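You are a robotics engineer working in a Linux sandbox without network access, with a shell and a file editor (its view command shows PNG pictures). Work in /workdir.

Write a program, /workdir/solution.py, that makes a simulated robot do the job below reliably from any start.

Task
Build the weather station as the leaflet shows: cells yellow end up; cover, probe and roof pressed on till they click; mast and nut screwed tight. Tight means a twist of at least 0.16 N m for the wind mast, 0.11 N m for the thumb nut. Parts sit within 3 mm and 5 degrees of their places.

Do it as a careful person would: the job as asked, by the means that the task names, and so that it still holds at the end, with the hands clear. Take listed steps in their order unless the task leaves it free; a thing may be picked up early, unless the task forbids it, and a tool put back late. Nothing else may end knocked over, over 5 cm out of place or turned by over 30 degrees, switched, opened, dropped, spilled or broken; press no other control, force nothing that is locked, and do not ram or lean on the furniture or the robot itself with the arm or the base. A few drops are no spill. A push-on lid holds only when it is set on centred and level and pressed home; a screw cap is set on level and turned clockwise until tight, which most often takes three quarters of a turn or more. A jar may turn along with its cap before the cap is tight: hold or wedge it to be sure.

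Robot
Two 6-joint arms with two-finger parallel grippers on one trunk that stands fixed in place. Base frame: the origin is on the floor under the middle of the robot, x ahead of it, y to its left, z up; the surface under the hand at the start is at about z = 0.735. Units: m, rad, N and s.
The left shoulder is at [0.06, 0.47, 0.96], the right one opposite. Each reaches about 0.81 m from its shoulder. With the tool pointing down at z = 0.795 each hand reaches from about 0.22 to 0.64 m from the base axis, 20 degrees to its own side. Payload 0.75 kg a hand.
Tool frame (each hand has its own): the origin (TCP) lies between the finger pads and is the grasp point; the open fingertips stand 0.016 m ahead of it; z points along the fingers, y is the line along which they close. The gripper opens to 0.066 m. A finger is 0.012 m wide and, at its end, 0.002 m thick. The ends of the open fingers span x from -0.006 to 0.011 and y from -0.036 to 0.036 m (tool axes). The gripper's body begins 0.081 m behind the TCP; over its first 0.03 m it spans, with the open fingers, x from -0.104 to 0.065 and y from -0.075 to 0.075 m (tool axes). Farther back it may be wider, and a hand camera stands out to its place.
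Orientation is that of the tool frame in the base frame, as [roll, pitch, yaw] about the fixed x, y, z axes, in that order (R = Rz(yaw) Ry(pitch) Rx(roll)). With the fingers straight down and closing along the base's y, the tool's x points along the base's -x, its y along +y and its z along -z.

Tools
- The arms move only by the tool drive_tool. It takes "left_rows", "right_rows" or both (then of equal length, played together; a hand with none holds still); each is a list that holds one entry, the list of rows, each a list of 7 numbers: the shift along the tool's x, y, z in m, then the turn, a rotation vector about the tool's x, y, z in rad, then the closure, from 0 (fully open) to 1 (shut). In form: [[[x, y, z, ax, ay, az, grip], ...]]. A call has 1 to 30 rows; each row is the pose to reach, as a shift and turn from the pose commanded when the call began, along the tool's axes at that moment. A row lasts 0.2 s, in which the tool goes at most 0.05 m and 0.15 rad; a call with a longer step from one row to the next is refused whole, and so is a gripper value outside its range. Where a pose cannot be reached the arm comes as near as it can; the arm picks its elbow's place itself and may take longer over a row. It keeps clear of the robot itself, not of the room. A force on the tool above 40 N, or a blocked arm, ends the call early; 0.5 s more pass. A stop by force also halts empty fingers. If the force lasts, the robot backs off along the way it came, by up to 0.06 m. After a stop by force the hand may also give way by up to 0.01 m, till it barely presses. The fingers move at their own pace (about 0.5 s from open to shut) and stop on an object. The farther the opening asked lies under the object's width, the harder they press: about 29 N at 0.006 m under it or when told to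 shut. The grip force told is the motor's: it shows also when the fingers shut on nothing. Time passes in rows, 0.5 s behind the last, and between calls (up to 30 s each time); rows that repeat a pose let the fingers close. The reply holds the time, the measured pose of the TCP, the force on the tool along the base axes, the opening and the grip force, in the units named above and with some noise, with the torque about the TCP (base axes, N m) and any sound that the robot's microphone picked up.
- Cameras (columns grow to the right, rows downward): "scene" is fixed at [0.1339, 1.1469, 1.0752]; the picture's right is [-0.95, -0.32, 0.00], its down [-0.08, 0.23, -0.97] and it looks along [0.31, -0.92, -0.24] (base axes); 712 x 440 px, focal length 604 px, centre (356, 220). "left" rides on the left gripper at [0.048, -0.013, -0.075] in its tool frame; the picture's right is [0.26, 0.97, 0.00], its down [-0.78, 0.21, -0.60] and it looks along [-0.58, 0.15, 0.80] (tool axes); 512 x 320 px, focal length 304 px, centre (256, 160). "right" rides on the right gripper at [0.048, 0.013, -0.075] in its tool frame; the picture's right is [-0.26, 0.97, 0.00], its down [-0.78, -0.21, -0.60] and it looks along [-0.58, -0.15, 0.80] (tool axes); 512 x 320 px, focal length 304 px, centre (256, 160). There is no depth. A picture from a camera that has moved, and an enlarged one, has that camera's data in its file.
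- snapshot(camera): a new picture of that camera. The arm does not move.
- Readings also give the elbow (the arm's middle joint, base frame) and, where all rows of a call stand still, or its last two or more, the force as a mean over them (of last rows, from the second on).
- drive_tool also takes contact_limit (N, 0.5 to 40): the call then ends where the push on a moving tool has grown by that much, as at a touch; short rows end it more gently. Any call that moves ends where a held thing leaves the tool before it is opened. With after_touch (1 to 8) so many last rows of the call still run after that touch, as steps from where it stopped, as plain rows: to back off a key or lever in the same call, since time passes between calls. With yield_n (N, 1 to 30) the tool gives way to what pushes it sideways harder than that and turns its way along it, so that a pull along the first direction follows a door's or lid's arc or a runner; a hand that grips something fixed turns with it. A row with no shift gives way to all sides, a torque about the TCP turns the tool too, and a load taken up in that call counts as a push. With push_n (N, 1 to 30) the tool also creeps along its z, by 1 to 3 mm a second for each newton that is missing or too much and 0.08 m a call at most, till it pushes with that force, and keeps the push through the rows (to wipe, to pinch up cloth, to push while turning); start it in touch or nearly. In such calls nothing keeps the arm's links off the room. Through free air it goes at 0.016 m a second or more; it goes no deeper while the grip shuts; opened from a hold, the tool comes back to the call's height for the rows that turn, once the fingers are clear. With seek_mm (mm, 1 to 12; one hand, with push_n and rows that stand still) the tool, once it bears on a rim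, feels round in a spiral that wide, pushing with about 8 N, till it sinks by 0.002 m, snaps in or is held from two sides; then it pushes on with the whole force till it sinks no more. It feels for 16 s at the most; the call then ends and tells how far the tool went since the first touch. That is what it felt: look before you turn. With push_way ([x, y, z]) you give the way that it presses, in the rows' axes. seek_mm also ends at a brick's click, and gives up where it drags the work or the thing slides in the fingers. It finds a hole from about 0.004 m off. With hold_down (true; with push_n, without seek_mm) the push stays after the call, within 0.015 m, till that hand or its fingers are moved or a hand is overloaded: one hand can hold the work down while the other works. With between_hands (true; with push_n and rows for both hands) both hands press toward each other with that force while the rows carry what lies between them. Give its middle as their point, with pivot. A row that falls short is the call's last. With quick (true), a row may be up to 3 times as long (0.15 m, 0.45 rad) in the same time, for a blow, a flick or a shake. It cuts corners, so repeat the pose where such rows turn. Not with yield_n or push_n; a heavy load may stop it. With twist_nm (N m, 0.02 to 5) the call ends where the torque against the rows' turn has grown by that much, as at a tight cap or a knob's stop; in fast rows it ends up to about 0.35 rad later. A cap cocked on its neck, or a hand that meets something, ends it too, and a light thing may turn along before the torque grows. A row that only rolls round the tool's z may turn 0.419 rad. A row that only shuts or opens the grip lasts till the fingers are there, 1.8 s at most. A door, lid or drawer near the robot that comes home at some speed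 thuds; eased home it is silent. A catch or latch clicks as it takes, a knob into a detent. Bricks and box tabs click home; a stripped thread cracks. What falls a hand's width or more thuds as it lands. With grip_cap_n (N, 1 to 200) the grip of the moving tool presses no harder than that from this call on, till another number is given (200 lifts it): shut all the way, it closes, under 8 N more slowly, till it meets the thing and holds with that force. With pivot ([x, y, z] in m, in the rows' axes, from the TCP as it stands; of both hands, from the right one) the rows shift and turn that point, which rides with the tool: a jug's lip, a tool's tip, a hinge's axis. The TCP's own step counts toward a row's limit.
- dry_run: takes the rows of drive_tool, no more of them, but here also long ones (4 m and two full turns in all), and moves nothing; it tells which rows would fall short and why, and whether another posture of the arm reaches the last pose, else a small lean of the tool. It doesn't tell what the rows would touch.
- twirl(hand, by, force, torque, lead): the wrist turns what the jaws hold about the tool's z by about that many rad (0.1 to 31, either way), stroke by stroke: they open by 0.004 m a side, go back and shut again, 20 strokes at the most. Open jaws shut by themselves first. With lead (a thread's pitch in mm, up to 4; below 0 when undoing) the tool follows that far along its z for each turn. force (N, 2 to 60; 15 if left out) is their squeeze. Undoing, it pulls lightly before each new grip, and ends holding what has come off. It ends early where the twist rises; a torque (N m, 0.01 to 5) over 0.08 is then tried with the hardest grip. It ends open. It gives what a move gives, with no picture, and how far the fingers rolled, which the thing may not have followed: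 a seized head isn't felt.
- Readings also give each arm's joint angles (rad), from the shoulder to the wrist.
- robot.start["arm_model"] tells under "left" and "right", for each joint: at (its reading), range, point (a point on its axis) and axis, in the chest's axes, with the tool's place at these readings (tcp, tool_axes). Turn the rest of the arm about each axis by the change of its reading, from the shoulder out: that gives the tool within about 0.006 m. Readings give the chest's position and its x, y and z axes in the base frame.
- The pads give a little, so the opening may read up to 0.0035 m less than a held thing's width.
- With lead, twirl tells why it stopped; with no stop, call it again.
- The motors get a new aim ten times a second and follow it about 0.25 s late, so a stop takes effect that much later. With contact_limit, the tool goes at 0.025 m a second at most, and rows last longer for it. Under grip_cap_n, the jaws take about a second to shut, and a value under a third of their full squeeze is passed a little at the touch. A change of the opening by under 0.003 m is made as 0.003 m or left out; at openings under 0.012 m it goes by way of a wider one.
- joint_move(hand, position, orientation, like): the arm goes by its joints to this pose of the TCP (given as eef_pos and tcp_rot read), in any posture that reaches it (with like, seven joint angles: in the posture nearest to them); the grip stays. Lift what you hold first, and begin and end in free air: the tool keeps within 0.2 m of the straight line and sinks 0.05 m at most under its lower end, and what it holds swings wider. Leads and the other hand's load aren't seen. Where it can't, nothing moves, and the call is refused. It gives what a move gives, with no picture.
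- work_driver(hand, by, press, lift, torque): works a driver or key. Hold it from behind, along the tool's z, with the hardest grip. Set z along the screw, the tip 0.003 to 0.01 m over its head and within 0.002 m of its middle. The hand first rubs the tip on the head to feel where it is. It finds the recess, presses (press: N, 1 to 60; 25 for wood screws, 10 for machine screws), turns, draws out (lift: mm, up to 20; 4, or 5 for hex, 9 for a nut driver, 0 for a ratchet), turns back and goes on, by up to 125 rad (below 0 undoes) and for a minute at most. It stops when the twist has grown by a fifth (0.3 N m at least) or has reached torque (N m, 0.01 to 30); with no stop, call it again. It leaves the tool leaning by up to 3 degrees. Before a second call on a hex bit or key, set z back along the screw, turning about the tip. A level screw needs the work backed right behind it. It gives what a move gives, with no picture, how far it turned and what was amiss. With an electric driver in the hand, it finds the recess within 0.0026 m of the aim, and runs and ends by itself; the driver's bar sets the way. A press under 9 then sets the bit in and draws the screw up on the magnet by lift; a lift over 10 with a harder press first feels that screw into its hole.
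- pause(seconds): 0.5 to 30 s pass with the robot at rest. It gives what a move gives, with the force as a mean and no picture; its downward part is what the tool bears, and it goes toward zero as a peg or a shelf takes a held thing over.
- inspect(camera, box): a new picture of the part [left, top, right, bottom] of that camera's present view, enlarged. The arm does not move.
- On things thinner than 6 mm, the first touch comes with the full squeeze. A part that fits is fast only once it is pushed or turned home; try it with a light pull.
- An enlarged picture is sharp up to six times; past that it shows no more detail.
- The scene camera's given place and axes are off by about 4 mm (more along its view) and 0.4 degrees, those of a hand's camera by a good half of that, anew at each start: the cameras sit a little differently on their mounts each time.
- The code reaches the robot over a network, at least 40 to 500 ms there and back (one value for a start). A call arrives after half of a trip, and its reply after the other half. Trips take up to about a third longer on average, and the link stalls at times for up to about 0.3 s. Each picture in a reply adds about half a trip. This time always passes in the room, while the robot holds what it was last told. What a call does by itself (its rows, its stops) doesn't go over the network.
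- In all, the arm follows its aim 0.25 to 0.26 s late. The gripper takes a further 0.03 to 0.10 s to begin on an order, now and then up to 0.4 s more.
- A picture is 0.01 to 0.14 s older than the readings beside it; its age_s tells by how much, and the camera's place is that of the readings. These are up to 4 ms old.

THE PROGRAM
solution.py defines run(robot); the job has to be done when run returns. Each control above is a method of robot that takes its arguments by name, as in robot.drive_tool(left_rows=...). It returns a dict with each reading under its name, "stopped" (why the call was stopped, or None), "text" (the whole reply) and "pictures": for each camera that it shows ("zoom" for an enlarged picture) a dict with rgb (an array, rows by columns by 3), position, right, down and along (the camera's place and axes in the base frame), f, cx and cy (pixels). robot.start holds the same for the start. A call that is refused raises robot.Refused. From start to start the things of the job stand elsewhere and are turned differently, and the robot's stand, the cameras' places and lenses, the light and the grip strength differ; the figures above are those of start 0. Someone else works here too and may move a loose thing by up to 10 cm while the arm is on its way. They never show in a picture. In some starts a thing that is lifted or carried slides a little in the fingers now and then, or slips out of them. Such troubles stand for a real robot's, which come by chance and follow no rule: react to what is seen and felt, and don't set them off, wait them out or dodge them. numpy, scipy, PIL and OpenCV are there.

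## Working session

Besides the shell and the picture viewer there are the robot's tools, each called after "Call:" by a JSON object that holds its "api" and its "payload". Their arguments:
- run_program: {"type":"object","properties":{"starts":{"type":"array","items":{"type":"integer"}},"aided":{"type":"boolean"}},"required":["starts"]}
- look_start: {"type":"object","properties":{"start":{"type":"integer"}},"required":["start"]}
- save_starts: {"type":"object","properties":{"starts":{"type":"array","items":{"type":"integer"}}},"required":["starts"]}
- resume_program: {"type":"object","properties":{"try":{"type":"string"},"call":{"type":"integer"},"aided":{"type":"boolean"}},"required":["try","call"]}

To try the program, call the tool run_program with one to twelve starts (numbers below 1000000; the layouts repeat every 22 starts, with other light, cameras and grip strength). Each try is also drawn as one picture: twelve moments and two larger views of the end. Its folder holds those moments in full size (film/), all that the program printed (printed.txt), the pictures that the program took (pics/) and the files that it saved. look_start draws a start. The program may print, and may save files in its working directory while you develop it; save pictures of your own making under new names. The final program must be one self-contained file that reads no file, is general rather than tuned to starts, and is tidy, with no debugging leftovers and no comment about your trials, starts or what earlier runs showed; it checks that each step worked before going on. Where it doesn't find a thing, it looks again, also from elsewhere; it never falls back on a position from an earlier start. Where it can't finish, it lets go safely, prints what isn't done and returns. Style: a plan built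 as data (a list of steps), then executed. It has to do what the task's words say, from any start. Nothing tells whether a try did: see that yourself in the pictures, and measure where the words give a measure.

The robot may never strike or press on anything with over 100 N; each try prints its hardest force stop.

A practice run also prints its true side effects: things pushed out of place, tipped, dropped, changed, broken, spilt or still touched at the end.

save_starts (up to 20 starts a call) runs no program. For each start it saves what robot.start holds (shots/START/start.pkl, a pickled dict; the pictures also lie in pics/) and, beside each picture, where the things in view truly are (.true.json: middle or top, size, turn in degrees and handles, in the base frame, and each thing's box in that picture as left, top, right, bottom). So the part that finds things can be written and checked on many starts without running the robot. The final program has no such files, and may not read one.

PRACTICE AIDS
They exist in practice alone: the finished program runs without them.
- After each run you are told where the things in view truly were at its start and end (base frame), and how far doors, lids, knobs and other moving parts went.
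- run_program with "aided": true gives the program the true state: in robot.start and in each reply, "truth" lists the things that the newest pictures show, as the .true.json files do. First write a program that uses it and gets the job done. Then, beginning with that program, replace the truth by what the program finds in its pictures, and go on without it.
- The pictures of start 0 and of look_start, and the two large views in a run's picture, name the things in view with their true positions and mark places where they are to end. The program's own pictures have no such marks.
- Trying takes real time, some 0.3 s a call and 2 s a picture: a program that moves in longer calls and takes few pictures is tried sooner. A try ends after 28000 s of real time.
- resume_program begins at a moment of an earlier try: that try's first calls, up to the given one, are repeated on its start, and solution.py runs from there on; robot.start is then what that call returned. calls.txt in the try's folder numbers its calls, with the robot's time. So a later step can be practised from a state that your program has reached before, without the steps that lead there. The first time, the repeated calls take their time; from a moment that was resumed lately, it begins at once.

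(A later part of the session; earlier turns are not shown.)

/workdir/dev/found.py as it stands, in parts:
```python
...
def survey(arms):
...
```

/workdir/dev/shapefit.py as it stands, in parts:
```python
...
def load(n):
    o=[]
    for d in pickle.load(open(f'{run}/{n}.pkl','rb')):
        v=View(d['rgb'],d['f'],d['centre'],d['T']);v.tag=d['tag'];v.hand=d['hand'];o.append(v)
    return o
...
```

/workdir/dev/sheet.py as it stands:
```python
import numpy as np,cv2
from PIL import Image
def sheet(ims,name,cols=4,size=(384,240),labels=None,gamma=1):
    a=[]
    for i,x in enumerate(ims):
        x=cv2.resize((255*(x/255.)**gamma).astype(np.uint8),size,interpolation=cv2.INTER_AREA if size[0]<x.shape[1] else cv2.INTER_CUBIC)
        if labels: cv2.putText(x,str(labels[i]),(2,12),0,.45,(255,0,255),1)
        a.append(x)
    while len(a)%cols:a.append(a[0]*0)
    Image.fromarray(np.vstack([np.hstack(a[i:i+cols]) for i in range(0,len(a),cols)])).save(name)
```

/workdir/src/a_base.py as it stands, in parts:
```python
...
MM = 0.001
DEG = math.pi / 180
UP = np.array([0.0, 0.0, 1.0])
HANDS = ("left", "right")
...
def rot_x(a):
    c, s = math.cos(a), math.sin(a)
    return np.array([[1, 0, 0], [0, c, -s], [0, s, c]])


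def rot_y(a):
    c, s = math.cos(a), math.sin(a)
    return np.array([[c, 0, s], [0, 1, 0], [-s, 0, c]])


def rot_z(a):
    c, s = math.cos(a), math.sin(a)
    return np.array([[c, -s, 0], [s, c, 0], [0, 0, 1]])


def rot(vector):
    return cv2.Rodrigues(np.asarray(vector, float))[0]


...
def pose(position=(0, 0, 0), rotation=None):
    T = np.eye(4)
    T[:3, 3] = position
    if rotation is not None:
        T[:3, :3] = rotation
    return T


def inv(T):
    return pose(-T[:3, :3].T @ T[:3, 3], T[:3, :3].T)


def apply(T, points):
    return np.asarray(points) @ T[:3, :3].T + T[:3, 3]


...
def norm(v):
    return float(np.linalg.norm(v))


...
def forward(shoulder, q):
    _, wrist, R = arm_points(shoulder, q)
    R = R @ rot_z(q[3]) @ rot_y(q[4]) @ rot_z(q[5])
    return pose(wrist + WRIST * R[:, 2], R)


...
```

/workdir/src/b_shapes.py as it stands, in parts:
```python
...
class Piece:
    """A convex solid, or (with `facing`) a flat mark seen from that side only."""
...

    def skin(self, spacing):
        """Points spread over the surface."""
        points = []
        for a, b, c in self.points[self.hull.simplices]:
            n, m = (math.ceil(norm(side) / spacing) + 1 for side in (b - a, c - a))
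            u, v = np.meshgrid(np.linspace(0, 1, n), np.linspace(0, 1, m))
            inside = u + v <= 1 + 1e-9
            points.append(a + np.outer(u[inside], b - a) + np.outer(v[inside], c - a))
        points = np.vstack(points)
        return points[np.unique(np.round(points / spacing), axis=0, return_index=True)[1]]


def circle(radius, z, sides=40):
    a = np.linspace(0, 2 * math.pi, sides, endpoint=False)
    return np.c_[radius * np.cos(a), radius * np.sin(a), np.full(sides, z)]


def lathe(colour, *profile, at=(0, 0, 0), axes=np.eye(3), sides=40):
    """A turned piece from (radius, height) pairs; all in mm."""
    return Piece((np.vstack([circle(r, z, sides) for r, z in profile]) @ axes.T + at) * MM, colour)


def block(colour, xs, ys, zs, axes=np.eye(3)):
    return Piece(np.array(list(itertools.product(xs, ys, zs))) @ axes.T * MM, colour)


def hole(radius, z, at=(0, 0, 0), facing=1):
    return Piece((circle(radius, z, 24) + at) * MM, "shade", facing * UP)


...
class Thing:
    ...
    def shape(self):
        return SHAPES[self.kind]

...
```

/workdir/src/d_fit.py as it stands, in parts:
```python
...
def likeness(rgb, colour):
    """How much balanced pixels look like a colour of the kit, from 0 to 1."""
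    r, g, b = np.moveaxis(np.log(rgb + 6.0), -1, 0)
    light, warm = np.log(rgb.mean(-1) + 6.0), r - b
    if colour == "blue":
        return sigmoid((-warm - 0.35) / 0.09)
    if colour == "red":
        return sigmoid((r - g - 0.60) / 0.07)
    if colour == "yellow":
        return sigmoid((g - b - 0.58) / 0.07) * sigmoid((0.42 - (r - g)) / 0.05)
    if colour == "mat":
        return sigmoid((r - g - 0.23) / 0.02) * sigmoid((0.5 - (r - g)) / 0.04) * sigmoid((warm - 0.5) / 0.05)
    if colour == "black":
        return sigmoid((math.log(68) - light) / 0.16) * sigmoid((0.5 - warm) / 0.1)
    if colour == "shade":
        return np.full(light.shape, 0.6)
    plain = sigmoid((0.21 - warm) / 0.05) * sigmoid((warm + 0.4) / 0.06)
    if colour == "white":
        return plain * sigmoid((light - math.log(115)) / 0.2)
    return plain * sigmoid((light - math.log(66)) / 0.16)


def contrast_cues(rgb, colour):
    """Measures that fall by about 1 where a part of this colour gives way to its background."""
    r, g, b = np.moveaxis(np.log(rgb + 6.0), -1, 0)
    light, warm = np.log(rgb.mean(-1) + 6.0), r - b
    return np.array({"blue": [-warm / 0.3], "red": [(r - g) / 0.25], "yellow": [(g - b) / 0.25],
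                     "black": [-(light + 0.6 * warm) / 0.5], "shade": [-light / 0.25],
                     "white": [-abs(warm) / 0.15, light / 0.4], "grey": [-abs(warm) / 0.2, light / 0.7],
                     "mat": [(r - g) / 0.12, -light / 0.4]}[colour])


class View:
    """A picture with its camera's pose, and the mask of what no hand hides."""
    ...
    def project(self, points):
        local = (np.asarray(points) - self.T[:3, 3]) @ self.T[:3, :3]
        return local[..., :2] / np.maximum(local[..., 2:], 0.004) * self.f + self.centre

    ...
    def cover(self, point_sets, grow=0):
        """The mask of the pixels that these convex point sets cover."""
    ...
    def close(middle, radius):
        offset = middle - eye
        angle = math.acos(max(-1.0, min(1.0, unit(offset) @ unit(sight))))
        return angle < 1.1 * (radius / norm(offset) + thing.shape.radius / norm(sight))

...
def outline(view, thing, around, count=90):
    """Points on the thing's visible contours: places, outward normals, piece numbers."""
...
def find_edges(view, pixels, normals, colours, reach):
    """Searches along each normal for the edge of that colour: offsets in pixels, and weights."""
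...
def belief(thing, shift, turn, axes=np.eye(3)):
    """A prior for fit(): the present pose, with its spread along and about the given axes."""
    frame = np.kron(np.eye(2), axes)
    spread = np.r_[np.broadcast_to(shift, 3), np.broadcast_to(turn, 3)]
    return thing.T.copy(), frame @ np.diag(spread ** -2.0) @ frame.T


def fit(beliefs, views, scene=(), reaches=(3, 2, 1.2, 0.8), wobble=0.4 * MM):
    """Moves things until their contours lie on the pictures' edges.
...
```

View /workdir/pics/a.png

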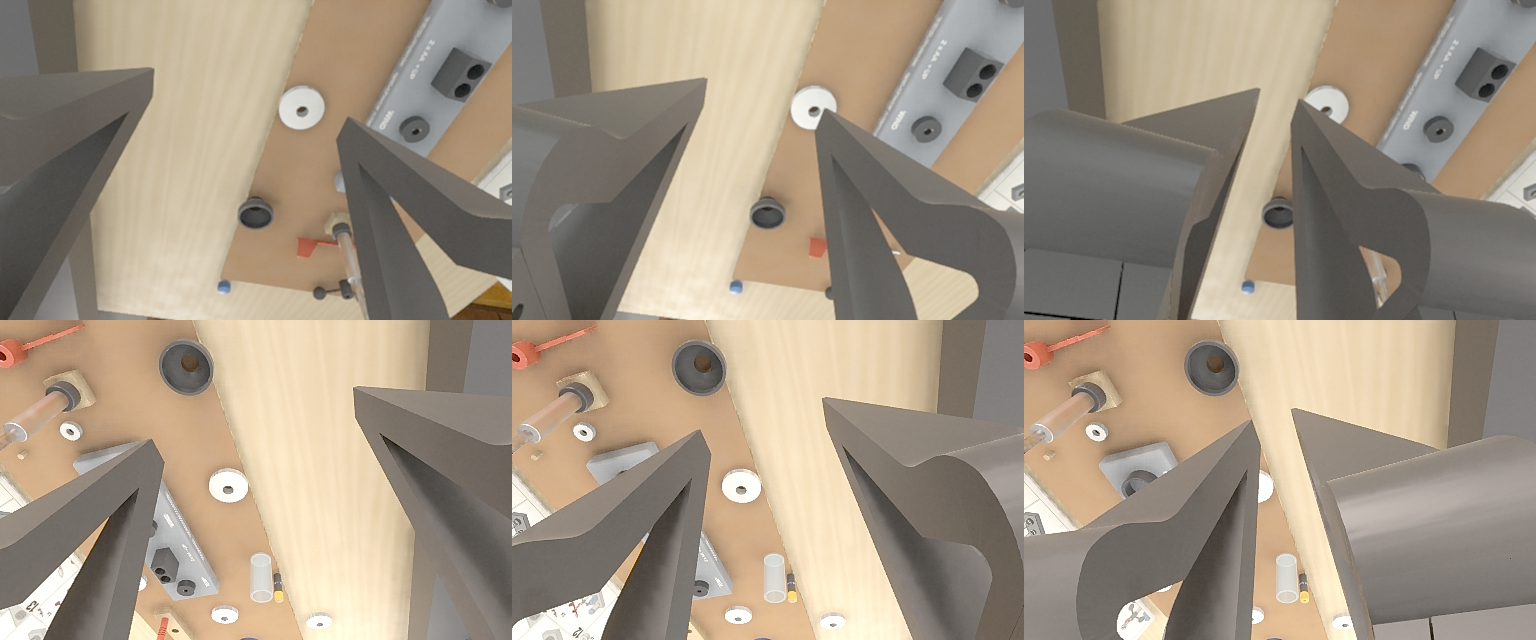

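```bash
cd /workdir && cat > dev/own.py <<'E'
import sys;sys.path.insert(0,'dev')
from sheet import *
import pickle
exec(open('src/a_base.py').read())
V=pickle.load(open('runs/007_start1/close.pkl','rb'));C=pickle.load(open('runs/007_start1/cal.pkl','rb'))
ims=[]
def rect(v,cam,y,s=.0002):
    K=np.array([[v['f'],0,v['centre'][0]-.5],[0,v['f'],v['centre'][1]-.5],[0,0,1]]);P=K@inv(cam)[:3]
    M=P@np.array([[s,0,-.04],[0,0,y],[0,s,-.075],[0,0,1]])
    a=cv2.warpPerspective((255*(v['rgb']/255.)**.5).astype(np.uint8),M,(450,480),flags=cv2.INTER_LINEAR|cv2.WARP_INVERSE_MAP)
    for x in np.arange(-.04,.051,.01):
        for z in np.arange(-.07,.021,.01):
            cv2.circle(a,(int(round((x+.04)/s)),int(round((z+.075)/s))),2 if abs(x)<1e-6 or abs(z)<1e-6 else 1,(255,0,0),-1)
    return a
for h,i,sg in((0,69,1),(0,71,1),(0,69,-1),(1,87,-1),(1,89,-1),(1,87,1)):
    e=C['errors'][h];cam=pose(e[5:8]@rot_z(e[10]),rot([e[8],e[9],0]))@C['mount'][h]
    ims.append(rect(V[i],cam,sg*V[i]['width']/2))
sheet(ims,'pics/a.png',3,(450,480))
E
python dev/own.py
```

```text
(no output)
```

View /workdir/pics/a.png

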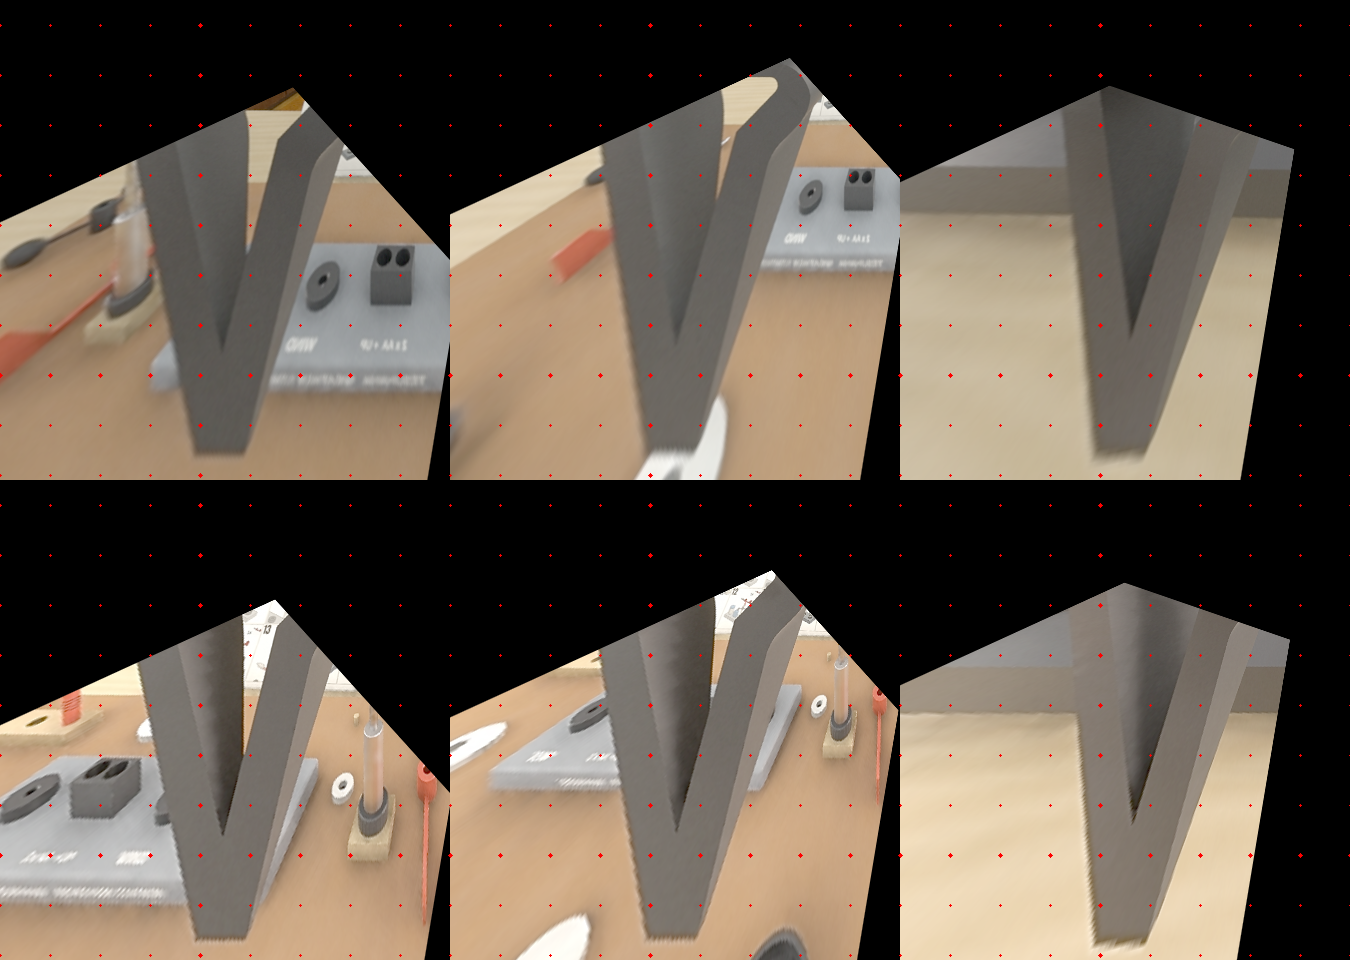

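```bash
cd /workdir
cat > dev/own.py <<'E'
import sys;sys.path.insert(0,'dev')
from sheet import *
import pickle
for f in('a_base','b_shapes','d_fit'):exec(open(f'src/{f}.py').read())
V=pickle.load(open('runs/007_start1/close.pkl','rb'));C=pickle.load(open('runs/007_start1/cal.pkl','rb'))
def slab(*rows): return np.array([(x,y,z) for z,xs,ys in rows for x in xs for y in ys])*MM
FINGER=[slab((16,(-1,9),(0,1.5)),(-46,(-13,24),(0,17))),slab((-42,(-12,23),(0,17)),(-56,(-15,33),(0,20)),(-66,(-17,31),(0,22)),(-82,(-20,20),(0,25)))]
BODY=[slab((-80,(-20,22),(-75,75)),(-112,(-20,22),(-75,75))),slab((-105,(-35,35),(-35,35)),(-230,(-35,35),(-35,35))),
 slab((-85,(-104,-60),(-23,23)),(-140,(-115,-20),(-23,23))),slab((-72,(40,66),(-30,30)),(-100,(20,66),(-30,30)))]
def pieces(w): return [p*[1,s,1]+[0,s*w/2,0] for s in(1,-1) for p in FINGER]
def draw(v,H,ps):
    im=(255*(v['rgb']/255.)**.5).astype(np.uint8);vv=View(v['rgb'],v['f'],v['centre'],v['T'])
    for p in ps:
        cv2.polylines(im,[cv2.convexHull(((vv.project(apply(H,p))-.5)*16).astype(np.int32))],True,(255,0,0),1,shift=4)
    return im
def fix(H,h):
    e=C['errors'][h];return H@inv(pose(e[5:8],rot(e[8:])))@pose((0,0,0),rot_z(e[10]))
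ims=[]
for h,i in((0,69),(0,71),(0,73),(1,87),(1,90),(1,91)):
    v=V[i];ims.append(draw(v,fix(v['T']@inv(C['mount'][h]),h),pieces(v['width'])))
for i in (57,59,61,58,62,68):
    v=V[i];H,w=v['other'];ims.append(draw(v,fix(H,0),pieces(w)+BODY*(i%2))[::-1,::-1])
sheet(ims,'pics/a.png',3,(512,320))
E
python dev/own.py
```

```text
(no output)
```

View /workdir/pics/a.png

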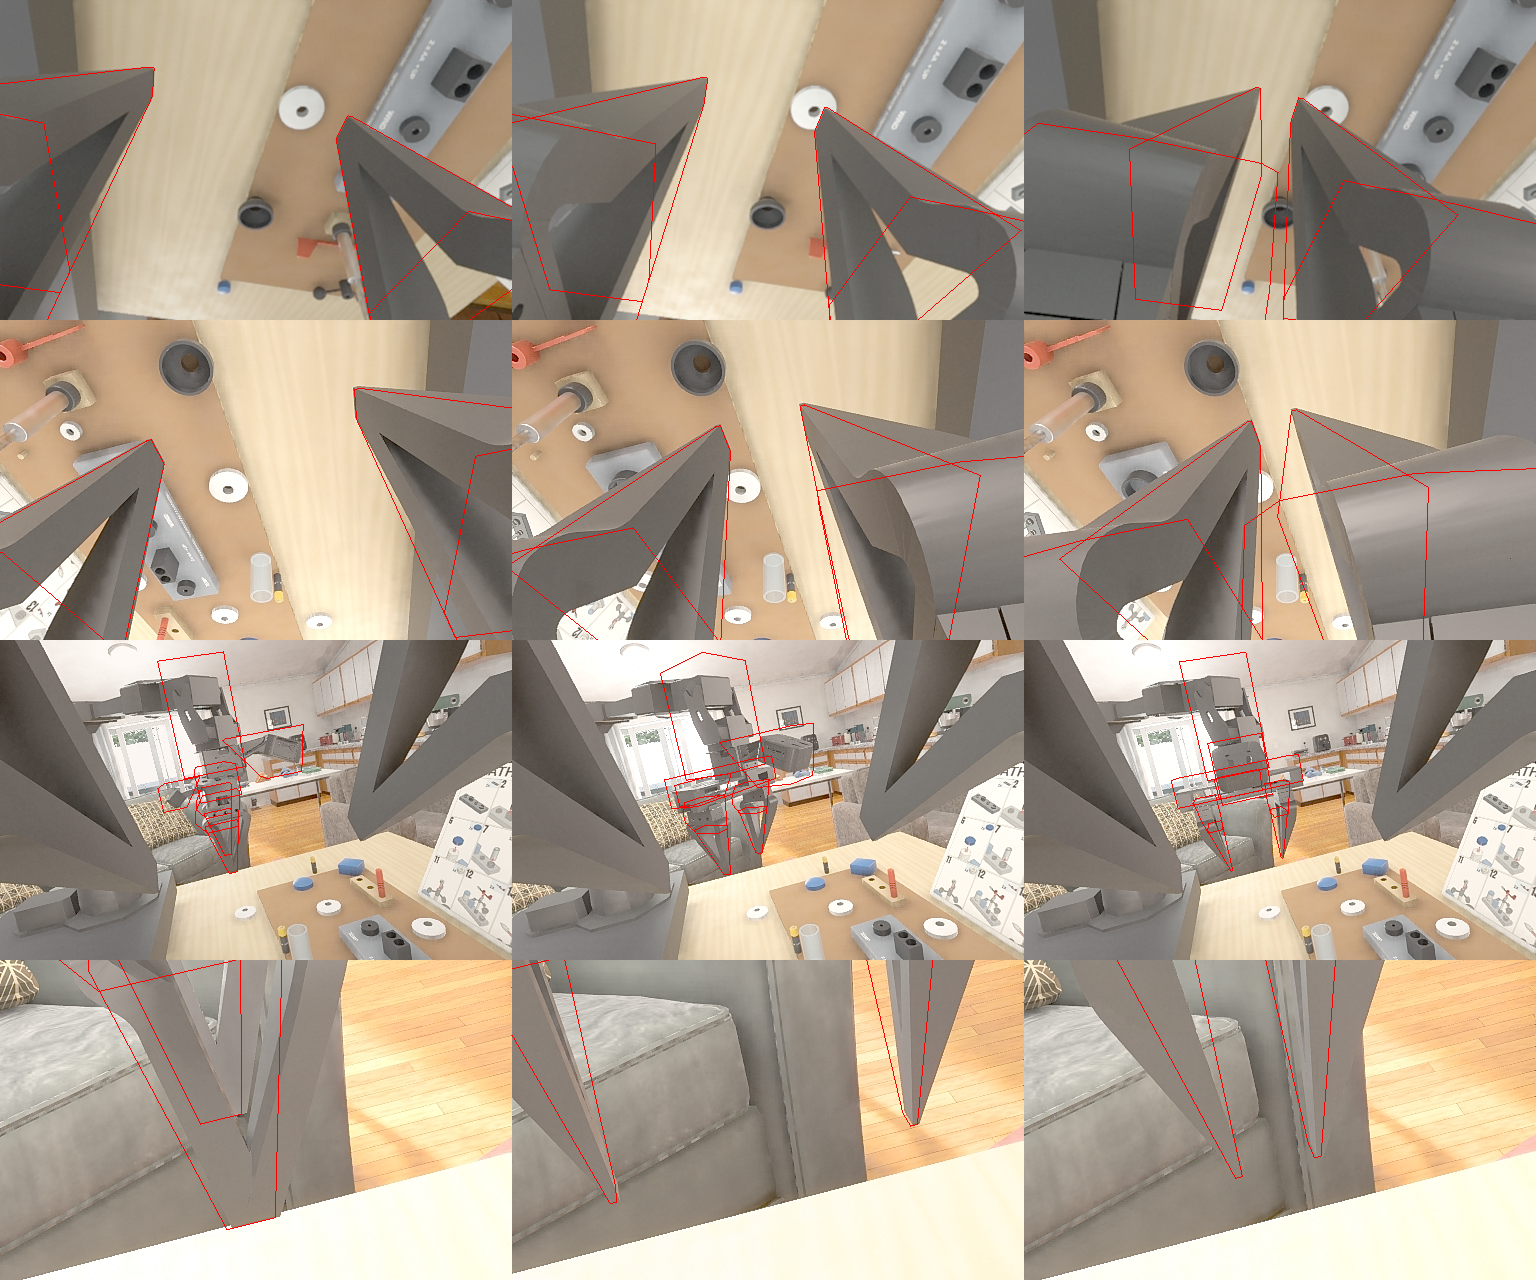

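```bash
cd /workdir && python - <<'E'
import pickle,numpy as np
np.set_printoptions(suppress=True,precision=3,linewidth=150)
for s in (0,2,7,11,14,16,18):
    C=pickle.load(open(f'runs/008_start{s}/cal.pkl','rb'));X=C['X']
    m=[t['centre'] for t in C['truth'] if t['name']=='wind mast'][0];b=np.array(m)+[0,.225,0]
    P=X[(X[:,2]>.77)&(X[:,0]>b[0]+.15)]-[b[0],b[1],.735]
    A=np.c_[np.ones(len(P)),P[:,1:]];w=np.ones(len(P))
    for i in range(20): c=np.linalg.lstsq(A*w[:,None],P[:,0]*w,rcond=None)[0];w=1/(1+((A@c-P[:,0])/.002)**2)
    Q=P[w>.5];lo=X[X[:,2]<.76]
    print(s,b[:2],len(X),len(Q),c,Q.min(0),Q.max(0),len(lo),np.percentile(lo[:,2],[10,30,50,70,90]))
    print('   ',[np.r_[np.degrees(e[:5]),e[5:8]*1e3,np.degrees(e[8:])].round(1) for e in C['errors']])
E
```

```text
0 [0.54 0.15] 566 463 [ 0.176 -0.     0.574] [ 0.196 -0.227  0.035] [0.328 0.176 0.266] 43 [0.453 0.747 0.751 0.755 0.759]
    [array([-0.9,  0.2, -0.6,  2.7,  1.9,  1. , -1.6, -1.7,  0.3,  0.1,  2.1]), array([ 1.3,  0. , -0.2, -3.2,  0.6, -0.3, -0.6, -3.2,  0.3, -0.1,  3.7])]
2 [0.54 0.1 ] 710 559 [ 0.172 -0.004  0.587] [ 0.193 -0.223  0.036] [0.32  0.172 0.256] 91 [0.735 0.744 0.749 0.752 0.756]
    [array([-0.2,  0.5,  0. ,  2.6,  2.2, -1.8,  1.5,  6.3,  0.3,  0.2, -0.3]), array([-1.2,  0. ,  0.5,  5.3, -0.7, -0.6,  1.1, -3.6,  0.3, -0.2,  0.9])]
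7 [0.54 0.05] 658 534 [ 0.164 -0.013  0.574] [ 0.183 -0.187  0.036] [0.316 0.208 0.264] 63 [0.5   0.745 0.75  0.755 0.758]
    [array([ 0.8, -0.1,  0.3, -0.1,  3.3, -1.9, -1.3,  2. ,  0.1, -0.5, -1. ]), array([ 1.1, -0.2,  0.1, -0.9, -0.4, -2.2,  2.2, -1. , -0. ,  0.2,  1.6])]
11 [0.59 0.05] 740 604 [0.174 0.022 0.575] [ 0.192 -0.186  0.036] [0.331 0.216 0.263] 58 [0.744 0.749 0.752 0.755 0.759]
    [array([ 0.8, -0.4,  0.5, -2. ,  0.1,  1.9,  1.7, -0.4,  0.2,  0. , -3. ]), array([ 0.2, -0.1,  0.1, -0.1, -0.2, -3.2,  0.4,  1.6, -0.1,  0.1, -1.8])]
14 [ 0.54 -0.05] 731 625 [ 0.177 -0.021  0.568] [ 0.194 -0.193  0.036] [0.33  0.213 0.268] 38 [0.008 0.75  0.754 0.755 0.759]
    [array([-0.8, -0.3, -0. ,  1.8, -1.6, -0.7,  2.2, -1.3,  0.2, -0.1, -1.1]), array([-2.6, -0.7,  0.2,  6.7, -0. , -2.3,  1.3, -0.8, -0.2, -0.1,  2.6])]
16 [0.59 0.  ] 626 503 [ 0.169 -0.011  0.577] [ 0.189 -0.189  0.035] [0.32  0.205 0.262] 66 [0.338 0.749 0.753 0.757 0.759]
    [array([ 1.3, -0.1, -0. , -2.2,  2. ,  1.4, -1.5, -1.4,  0.2,  0.1,  0.7]), array([-0.6,  0.1, -0.1,  3.2, -0.8, -1. , -1.1,  1.5, -0. , -0.3,  4.1])]
18 [0.54 0.05] 701 568 [ 0.169 -0.042  0.583] [ 0.183 -0.199  0.036] [0.32  0.207 0.259] 77 [0.484 0.746 0.749 0.753 0.757]
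    [array([ 1.1,  0.2, -0. , -2.3,  1.5,  4.7,  0.3, -3.4,  0.1, -0.1,  0.9]), array([ 1.8,  0.6, -0.4, -4.2, -0.4,  0.2,  0.2, -2.7,  0.1,  0. ,  0.5])]
```

```bash
cd /workdir && python - <<'E'
import re
s=open('src/b_shapes.py').read()
i=s.index('def hole(')
s=s[:i]+'''def loft(colour, *layers):
    """A piece through rectangles, each given as (height, x range, y range) in mm."""
    return Piece(np.array([(x, y, z) for z, xs, ys in layers for x in xs for y in ys]) * MM, colour)


def rounded(colour, half_x, half_y, corner, *profile):
    """A box with round corners from (inset, height) pairs in mm."""
    rings = [circle(corner - inset, z, 16) @ rot_z(11.25 * DEG) for inset, z in profile]
    return Piece(np.vstack([c + np.sign(c) * [half_x - corner, half_y - corner, 0] for c in rings]) * MM, colour)


def hole(radius, z, at=(0, 0, 0), facing=1):
    return Piece((circle(radius, z, 24) + at) * MM, "shade", facing * UP)


class Shape:
    def __init__(self, *pieces):
        self.pieces = pieces
        self.solids = [p for p in pieces if p.facing is None]
        self.points = np.vstack([p.points for p in self.solids])
        self.middle = (self.points.min(0) + self.points.max(0)) / 2
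        self.radius = np.linalg.norm(self.points - self.middle, axis=1).max()
        self.height = self.points[:, 2].max()

    @functools.cached_property
    def skin(self):
        return np.vstack([p.skin(3 * MM if p.radius < 0.1 else p.radius / 25) for p in self.solids])

    def distance(self, points):
        """How far points lie outside the shape (rather too little); below zero inside."""
        return np.min([p.distance(points) for p in self.solids], 0)


def rotor_pieces():
    yield from (lathe("black", (10.8, 0), (10.8, 30)), hole(4.6, 30))
    cup = [(13.2 * math.cos(a), 13.2 * math.sin(a) - 1.2) for a in np.radians([0, 20, 40, 60, 78])]
    for A in (rot_z(k * 120 * DEG) for k in range(3)):
        yield block("black", (9, 39), (-1.7, 1.7), (12.1, 15.5), A)
        yield lathe("black", *cup, at=A @ [50.1, 0, 13.8], axes=A @ rot_x(90 * DEG), sides=20)


def vane_pieces():
    fin = ((-51.7, 0.7), (-51.7, 12.6), (-68.6, 39), (-88, 39), (-81.7, 0.7))
    return (lathe("red", (11, 0), (11, 22.7)), hole(4.6, 22.7),
            block("red", (-51.7, 43.1), (-2.2, 2.2), (2.2, 6.7)),
            lathe("steel", (2.2, 43.1), (4.8, 47.1), (4.8, 59.7), (0.5, 78),
                  at=(0, 0, 4.5), axes=rot_y(90 * DEG), sides=16),
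            Piece(np.array([(x, y, z) for x, z in fin for y in (-1, 1)]) * MM, "red"))


# The sockets' places along the base, in mm.
TEMP, HOLDER, WIND, RAIN, CELL_STEP = -110, -35, 35, 110, 9.27

# Each shape stands upright on its origin.
SHAPES = {
    "cell": Shape(lathe("black", (7, 0), (7, 35)), lathe("yellow", (7, 35), (7, 47.6))),
    "cover": Shape(rounded("blue", 23.3, 13.7, 3, (0, 0), (0, 53), (1.5, 55))),
    "probe": Shape(lathe("red", (6.8, 0), (6.8, 70), (5.3, 72))),
    "louvre": Shape(lathe("white", (26, 0), (26, 8.1), (9, 13)), hole(7.5, 13)),
    "roof": Shape(lathe("blue", (26, 0), (26, 11), (20, 14.5), (11, 18), (2, 19))),
    "tube": Shape(lathe("grey", (17, 0), (17, 70))),
    "funnel": Shape(lathe("black", (13.5, 0), (13.5, 8.5)),
                    lathe("black", (17.7, 8.5), (17.7, 13), (26, 21.5), (26, 31))),
    "mast": Shape(lathe("black", (13.8, 10), (13.8, 26)), lathe("steel", (9, 26), (9, 97.5)),
                  lathe("steel", (4, 97.5), (4, 167), (3, 170))),
    "rotor": Shape(*rotor_pieces()),
    "ring": Shape(lathe("white", (10.2, 0), (11, 0.8), (11, 7.2), (10.2, 8)), hole(4.3, 8)),
    "vane": Shape(*vane_pieces()),
    "nut": Shape(lathe("blue", (13, 0), (13, 13.2), (11, 16))),
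    "base": Shape(rounded("grey", 150, 42.4, 4, (0, 0), (0, 24), (2, 26)),
                  lathe("black", (14.8, 26), (14.8, 37.5), at=(TEMP, 0, 0)), hole(3, 37.5, (TEMP, 0, 0)),
                  block("black", (HOLDER - 19.5, HOLDER + 19.5), (-10.3, 10.3), (26, 60)),
                  hole(7.25, 60, (HOLDER - CELL_STEP, 0, 0)), hole(7.25, 60, (HOLDER + CELL_STEP, 0, 0)),
                  lathe("black", (14.8, 26), (14.8, 37.5), at=(WIND, 0, 0)), hole(3.9, 37.5, (WIND, 0, 0)),
                  lathe("black", (21.4, 26), (21.4, 43.5), at=(RAIN, 0, 0))),
    # The rest is given in the base's axes: the mat, and the rack, stand, peg and leaflet.
    "mat": Shape(block("mat", (-430, 430), (-155, 145), (-9, 0))),
    "fixtures": Shape(block("wood", (-337, -193), (71, 109), (0, 19)), block("wood", (208, 242), (-17, 17), (0, 15)),
                      lathe("wood", (3.5, 0), (3.5, 14), at=(176, 105, 0), sides=8),
                      loft("paper", (-9, (-240, 240), (166, 176)), (270, (-240, 240), (327, 337)))),
}
MAT_THICKNESS = 9 * MM

FINGER_TIP = ((16, (-1, 9), (0, 1.5)), (-44, (-12.5, 23.5), (2, 26)))
FINGER_ROOT = ((-42, (-12, 23), (2, 25)), (-56, (-15, 33), (2.5, 30)), (-66, (-17, 31), (3, 34)),
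               (-82, (-20, 20), (3, 40)))
HAND_BODY = (block("black", (-20, 22), (-75, 75), (-112, -80)),
             block("black", (-35, 35), (-35, 35), (-235, -105)),
             loft("black", (-85, (-104, -60), (-23, 23)), (-140, (-112, -20), (-23, 23))),
             loft("black", (-70, (40, 66), (-30, 30)), (-100, (20, 66), (-30, 30))))
LIMB = Shape(block("black", (-36, 36), (-36, 36), (-30, 330)))


def fingers(width, *lofts):
    """Both fingers' pieces at an opening in mm."""
    return [loft("black", *[(z, xs, [side * (y + width / 2) for y in ys]) for z, xs, ys in layers])
            for layers in lofts for side in (1, -1)]


@functools.cache
def hand_shape(width):
    """The gripper in its tool frame at an opening in whole mm."""
    return Shape(*fingers(width, FINGER_TIP, FINGER_ROOT), *HAND_BODY)


class Thing:
    """A shape at a pose T."""

    def __init__(self, kind, T, shape=None):
        self.kind, self.T, self.shape = kind, T, shape or SHAPES[kind]

    @property
    def middle(self):
        return apply(self.T, self.shape.middle)

    def at(self, T):
        return Thing(self.kind, T, self.shape)
'''
s=s.replace('''    def skin(self, spacing):''','''    def distance(self, points):
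        return (points @ self.planes[:, :3].T + self.planes[:, 3]).max(-1)

    def skin(self, spacing):''')
open('src/b_shapes.py','w').write(s)

s=open('src/d_fit.py').read()
s=s.replace('''"mat": [(r - g) / 0.12, -light / 0.4]}[colour])''','''"mat": [(r - g) / 0.12, -light / 0.4], "finger": [-warm / 0.2]}[colour])''')
s=s.replace('''    if colour == "shade":''','''    if colour in ("shade", "finger"):''')
open('src/d_fit.py','w').write(s)
E
cat > dev/fing.py <<'E'
import sys;sys.path.insert(0,'dev')
from sheet import *
import pickle
for f in('a_base','b_shapes','d_fit'):exec(open(f'src/{f}.py').read())
np.set_printoptions(suppress=True,precision=2,linewidth=170)
ims=[]
for run in ['007_start1']+[f'008_start{s}' for s in (0,2,7,11,14,16,18)]:
  V=pickle.load(open(f'runs/{run}/survey.pkl','rb'));C=pickle.load(open(f'runs/{run}/cal.pkl','rb'))
  for h,n in enumerate(HANDS):
    vs=[v for v in V if v['hand']==n];m=np.mean([v['rgb'] for v in vs],0).astype(np.float32)
    v=View(m,vs[0]['f'],vs[0]['centre'],C['mount'][h])
    ps=fingers(vs[0]['width']*1e3,((16,(-1,9),(0,1.5)),(-20,(-7.9,17.7),(1.2,16.2))))
    for p in ps:p.colour='finger'
    t=Thing('f',np.eye(4),Shape(*ps))
    v.free=v.cover([p.points for p in fingers(66,((16,(-1,9),(0,1.5)),(-8,(-5.6,14.8),(1,11))))],grow=25)
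    s=fit({t:belief(t,.004,1e-4)},[v],(),(7,5,3,2,1,.6),1e-6)[t]
    e=C['errors'][h];print(run,n,np.round(s,2),-t.T[:3,3]*1e3,e[5:8]@rot_z(e[10])*1e3)
    im=(255*(m/255.)**.6).astype(np.uint8);im=cv2.resize(im[40:200,100:420],None,fx=2,fy=2,interpolation=cv2.INTER_CUBIC)
    for u in (v.project(outline(v,t,[],300)[0])-[100,40])*2: cv2.circle(im,(int(u[0]*16-8),int(u[1]*16-8)),8,(0,255,0),-1,shift=4)
    ims.append(im)
sheet(ims[:2]+ims[4:6]+ims[-2:],'pics/a.png',2,(640,320))
E
python dev/fing.py
```

```text
007_start1 left [ 0.39 14.  ] [ 2.72  1.7  -1.35] [ 2.23  1.48 -2.61]
007_start1 right [ 0.56 20.  ] [-1.41  1.36  1.07] [-1.77  1.31  2.1 ]
008_start0 left [ 0.46 16.  ] [ 2.08 -1.55  0.15] [ 0.96 -1.65 -1.66]
008_start0 right [ 0.53 20.  ] [ 0.47 -1.94 -2.66] [-0.37 -0.61 -3.17]
008_start2 left [ 0.82 28.  ] [-1.21  0.85  5.48] [-1.81  1.45  6.34]
008_start2 right [ 0.81 30.  ] [-0.48  1.56 -1.87] [-0.61  1.14 -3.59]
008_start7 left [ 0.57 20.  ] [-1.26 -1.61  2.52] [-1.84 -1.33  2.  ]
008_start7 right [ 0.47 17.  ] [-1.21  2.24 -1.42] [-2.15  2.22 -1.  ]
008_start11 left [0.26 9.  ] [3.16 1.75 0.91] [ 1.8   1.81 -0.4 ]
008_start11 right [ 0.81 29.  ] [-2.28  0.3   1.12] [-3.24  0.3   1.64]
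008_start14 left [ 0.47 16.  ] [-0.22  1.69  0.35] [-0.78  2.15 -1.33]
008_start14 right [ 0.94 34.  ] [-1.16  2.   -0.38] [-2.2   1.38 -0.77]
008_start16 left [ 0.69 25.  ] [ 2.61 -2.59 -1.48] [ 1.42 -1.48 -1.37]
008_start16 right [ 0.89 31.  ] [-0.97  0.1   2.54] [-1.12 -0.98  1.49]
008_start18 left [0.17 6.  ] [ 3.72 -0.55  1.57] [ 4.7   0.26 -3.44]
008_start18 right [ 0.62 23.  ] [ 0.55  0.03 -3.1 ] [ 0.17  0.19 -2.68]
```

View /workdir/pics/a.png

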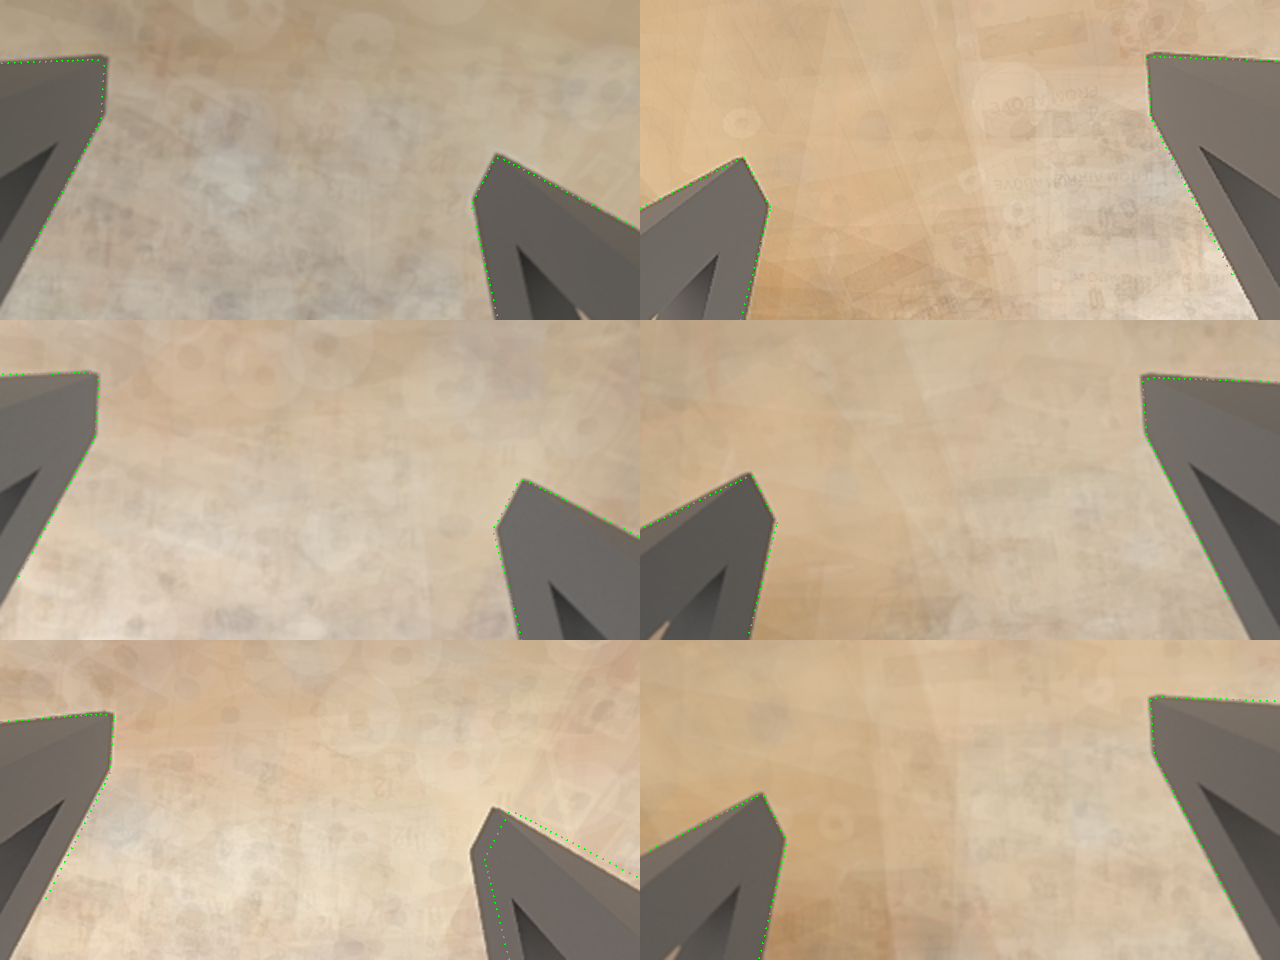

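```bash
cd /workdir && python - <<'E'
s=open('src/d_fit.py').read()
s=s.replace(''', "finger": [-warm / 0.2]}[colour])''','''}[colour])''').replace('''colour in ("shade", "finger")''','''colour == "shade"''')
open('src/d_fit.py','w').write(s)
E
cat > dev/fing.py <<'E'
import sys;sys.path.insert(0,'dev')
from sheet import *
import pickle
from scipy.optimize import least_squares
for f in('a_base','b_shapes','d_fit'):exec(open(f'src/{f}.py').read())
np.set_printoptions(suppress=True,precision=2,linewidth=170)
D=[]
for run in ['007_start1']+[f'008_start{s}' for s in (0,2,7,11,14,16,18)]:
  V=pickle.load(open(f'runs/{run}/survey.pkl','rb'));C=pickle.load(open(f'runs/{run}/cal.pkl','rb'))
  for h,n in enumerate(HANDS):
    vs=[v for v in V if v['hand']==n];m=np.mean([v['rgb'] for v in vs],0).astype(np.float32)
    v=View(m,vs[0]['f'],vs[0]['centre'],C['mount'][h]);v.w=vs[0]['width']*1e3
    v.free=v.cover([p.points for p in fingers(66,((16,(-1,9),(0,1.5)),(-8,(-5.6,14.8),(1,11))))],grow=25)
    e=C['errors'][h];v.ba=e[5:8]@rot_z(e[10])*1e3;v.R=rot([e[8],e[9],0]);D.append(v)
def mk(x,w):
    ps=fingers(w,((16,(x[0],x[1]),(x[2],x[3])),(-44,(x[4],x[5]),(x[6],x[7]))))
    for p in ps:p.colour='shade'
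    return ps
x=np.array([-1,9,0,1.5,-12.5,23.5,2,26]);x0=x.copy()
for it in range(3):
  E=[]
  for v in D:
    t=Thing('f',np.eye(4),Shape(*mk(x,v.w)))
    s=fit({t:belief(t,.004,.003)},[v],(),(7,5,3,2,1,.6),1e-6)[t];v.t=t
    if it==2:print(np.round(s,2),-t.T[:3,3]*1e3,-t.T[:3,3]*1e3-v.ba)
    P,N,I=outline(v,t,[],200);u=v.project(P);o,w=find_edges(v,u,N,np.array(['shade']*len(u)),3);E.append(((u+N*o[:,None])[w>0],I[w>0]))
  def res(z):
    r=[(z[:8]-x0)*[1,1,10,3,.3,.3,.3,.3]]
    for k,(v,(u,I)) in enumerate(zip(D,E)):
        off=z[8+3*k:][:3];T=pose(-off*MM,v.R.T);ps=mk(z[:8],v.w);r.append((off-v.ba)*.7)
        for i in(0,1):
            px=v.project(apply(T,ps[i].points));h=px[cv2.convexHull(px.astype(np.float32),returnPoints=False)[:,0]];s=np.roll(h,-1,0)-h;nn=s[:,::-1]*[1,-1]/np.linalg.norm(s,axis=1)[:,None]
            r.append((u[I==i]@nn.T-(h*nn).sum(1)).max(1))
    return np.concatenate(r)
  o=least_squares(res,np.r_[x,np.ravel([-v.t.T[:3,3]*1e3 for v in D])],loss='soft_l1',diff_step=None,max_nfev=12);x=o.x[:8];print(x,np.median(abs(o.fun)))
E
python dev/fing.py
```

```text
[ -1.12   8.73  -0.03   1.8  -21.72  20.64   5.43  28.37] 0.1728605722202019
[ -1.12   8.76  -0.02   1.67 -21.78  20.54   5.44  28.61] 0.17056733103668975
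[ 1. 33.] [ 2.12  1.48 -2.42] [-0.12 -0.    0.19]
[ 1. 35.] [-2.06  1.33  0.86] [-0.29  0.02 -1.24]
[ 1. 33.] [ 2.21 -1.46 -1.54] [1.25 0.18 0.12]
[ 1. 35.] [-0.29 -1.84 -2.95] [ 0.08 -1.22  0.22]
[ 1. 32.] [-1.84  0.7   5.93] [-0.04 -0.74 -0.41]
[ 1. 35.] [-1.28  1.83 -2.16] [-0.67  0.69  1.43]
[ 1. 34.] [-1.8  -1.64  2.65] [ 0.04 -0.31  0.65]
[ 0.97 34.  ] [-2.01  2.55 -0.83] [0.13 0.32 0.17]
[ 0.97 32.  ] [2.07 1.47 0.1 ] [ 0.27 -0.34  0.5 ]
[ 1. 35.] [-3.03  0.51  1.21] [ 0.2   0.21 -0.43]
[ 0.97 33.  ] [-0.48  0.96 -1.73] [ 0.3  -1.19 -0.4 ]
[ 1. 35.] [-1.98  2.2   0.08] [0.22 0.82 0.85]
[ 1. 34.] [ 1.87 -2.88 -1.93] [ 0.45 -1.4  -0.56]
[ 1. 34.] [-1.57  0.25  2.22] [-0.44  1.22  0.72]
[ 1. 32.] [ 5.34  0.6  -2.87] [0.64 0.34 0.57]
[ 1. 35.] [ 0.03  0.25 -3.28] [-0.13  0.06 -0.61]
[ -1.12   8.76  -0.02   1.69 -21.81  20.56   5.46  28.57] 0.169409418144852
```

```bash
cd /workdir && sed -i 's/x=np.array(\[-1,9,0,1.5,-12.5,23.5,2,26\])/x=np.array([-1,9,0,1.5,-13,23,2,27])/; s/\[1,1,10,3,.3,.3,.3,.3\]/[1,1,10,3,30,20,.3,.3]/; s/loss=.soft_l1.,/loss="linear",/' dev/fing.py && python dev/fing.py | tail -8
```

```text
[ 0.97 34.  ] [-1.07  0.35  1.58] [ 2.17  0.05 -0.06]
[ 0.97 34.  ] [ 1.56  1.32 -1.5 ] [ 2.34 -0.83 -0.17]
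[ 1. 35.] [-0.07  1.93  0.6 ] [2.14 0.55 1.37]
[ 0.97 33.  ] [ 3.65 -2.66 -1.12] [ 2.23 -1.18  0.25]
[ 1. 34.] [ 0.39 -0.    2.55] [1.52 0.98 1.06]
[ 1. 32.] [ 7.11  0.84 -2.09] [2.4  0.59 1.35]
[ 1. 35.] [ 1.91  0.05 -2.7 ] [ 1.74 -0.14 -0.02]
[  0.83  10.91  -0.16   1.29 -13.03  23.02   2.23  27.09] 0.32260659552045823
```

```bash
cd /workdir && python - <<'E'
s=open('src/b_shapes.py').read()
i=s.index('FINGER_TIP =');j=s.index('HAND_BODY')
s=s[:i]+'''FINGER_TIP = ((16, (-1.1, 8.8), (0, 1.7)), (-44, (-21.8, 20.6), (5.4, 28.5)))
FINGER_ROOT = ((-41, (-20, 20), (5, 27)), (-48, (-22, 28), (5, 31)), (-56, (-24, 31), (5.5, 34)),
               (-66, (-24, 30), (6, 37)), (-82, (-22, 20), (7, 42)))
'''+s[j:]
s=s.replace('''def fingers(width, *lofts):
    """Both fingers' pieces at an opening in mm."""
    return [loft("black",''','''def fingers(colour, width, *lofts):
    """Both fingers' pieces at an opening in mm."""
    return [loft(colour,''').replace('fingers(width, FINGER_TIP','fingers("black", width, FINGER_TIP')
open('src/b_shapes.py','w').write(s)
E
cat > dev/own.py <<'E'
import sys;sys.path.insert(0,'dev')
from sheet import *
import pickle
for f in('a_base','b_shapes','d_fit'):exec(open(f'src/{f}.py').read())
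V=pickle.load(open('runs/007_start1/close.pkl','rb'));C=pickle.load(open('runs/007_start1/cal.pkl','rb'))
def draw(v,H,ps):
    im=(255*(v['rgb']/255.)**.5).astype(np.uint8);vv=View(v['rgb'],v['f'],v['centre'],v['T'])
    m=vv.cover([apply(H,p.points) for p in ps]);im[m^ndimage.binary_erosion(m)]=(255,0,0)
    return im
def fix(H,h):
    e=C['errors'][h];return H@inv(pose(e[5:8],rot(e[8:])))@pose((0,0,0),rot_z(e[10]))
ims=[]
for h,i in((0,69),(0,71),(0,73),(1,89),(1,90),(1,91)):
    v=V[i];ims.append(draw(v,fix(v['T']@inv(C['mount'][h]),h),hand_shape(round(v['width']*1e3)).solids[:4]))
for i in (58,62,68):
    v=V[i];H,w=v['other'];ims.append(draw(v,fix(H,0),hand_shape(round(w*1e3)).solids[:4])[::-1,::-1])
sheet(ims,'pics/a.png',3,(448,280))
E
python dev/own.py
```

```text
(no output)
```

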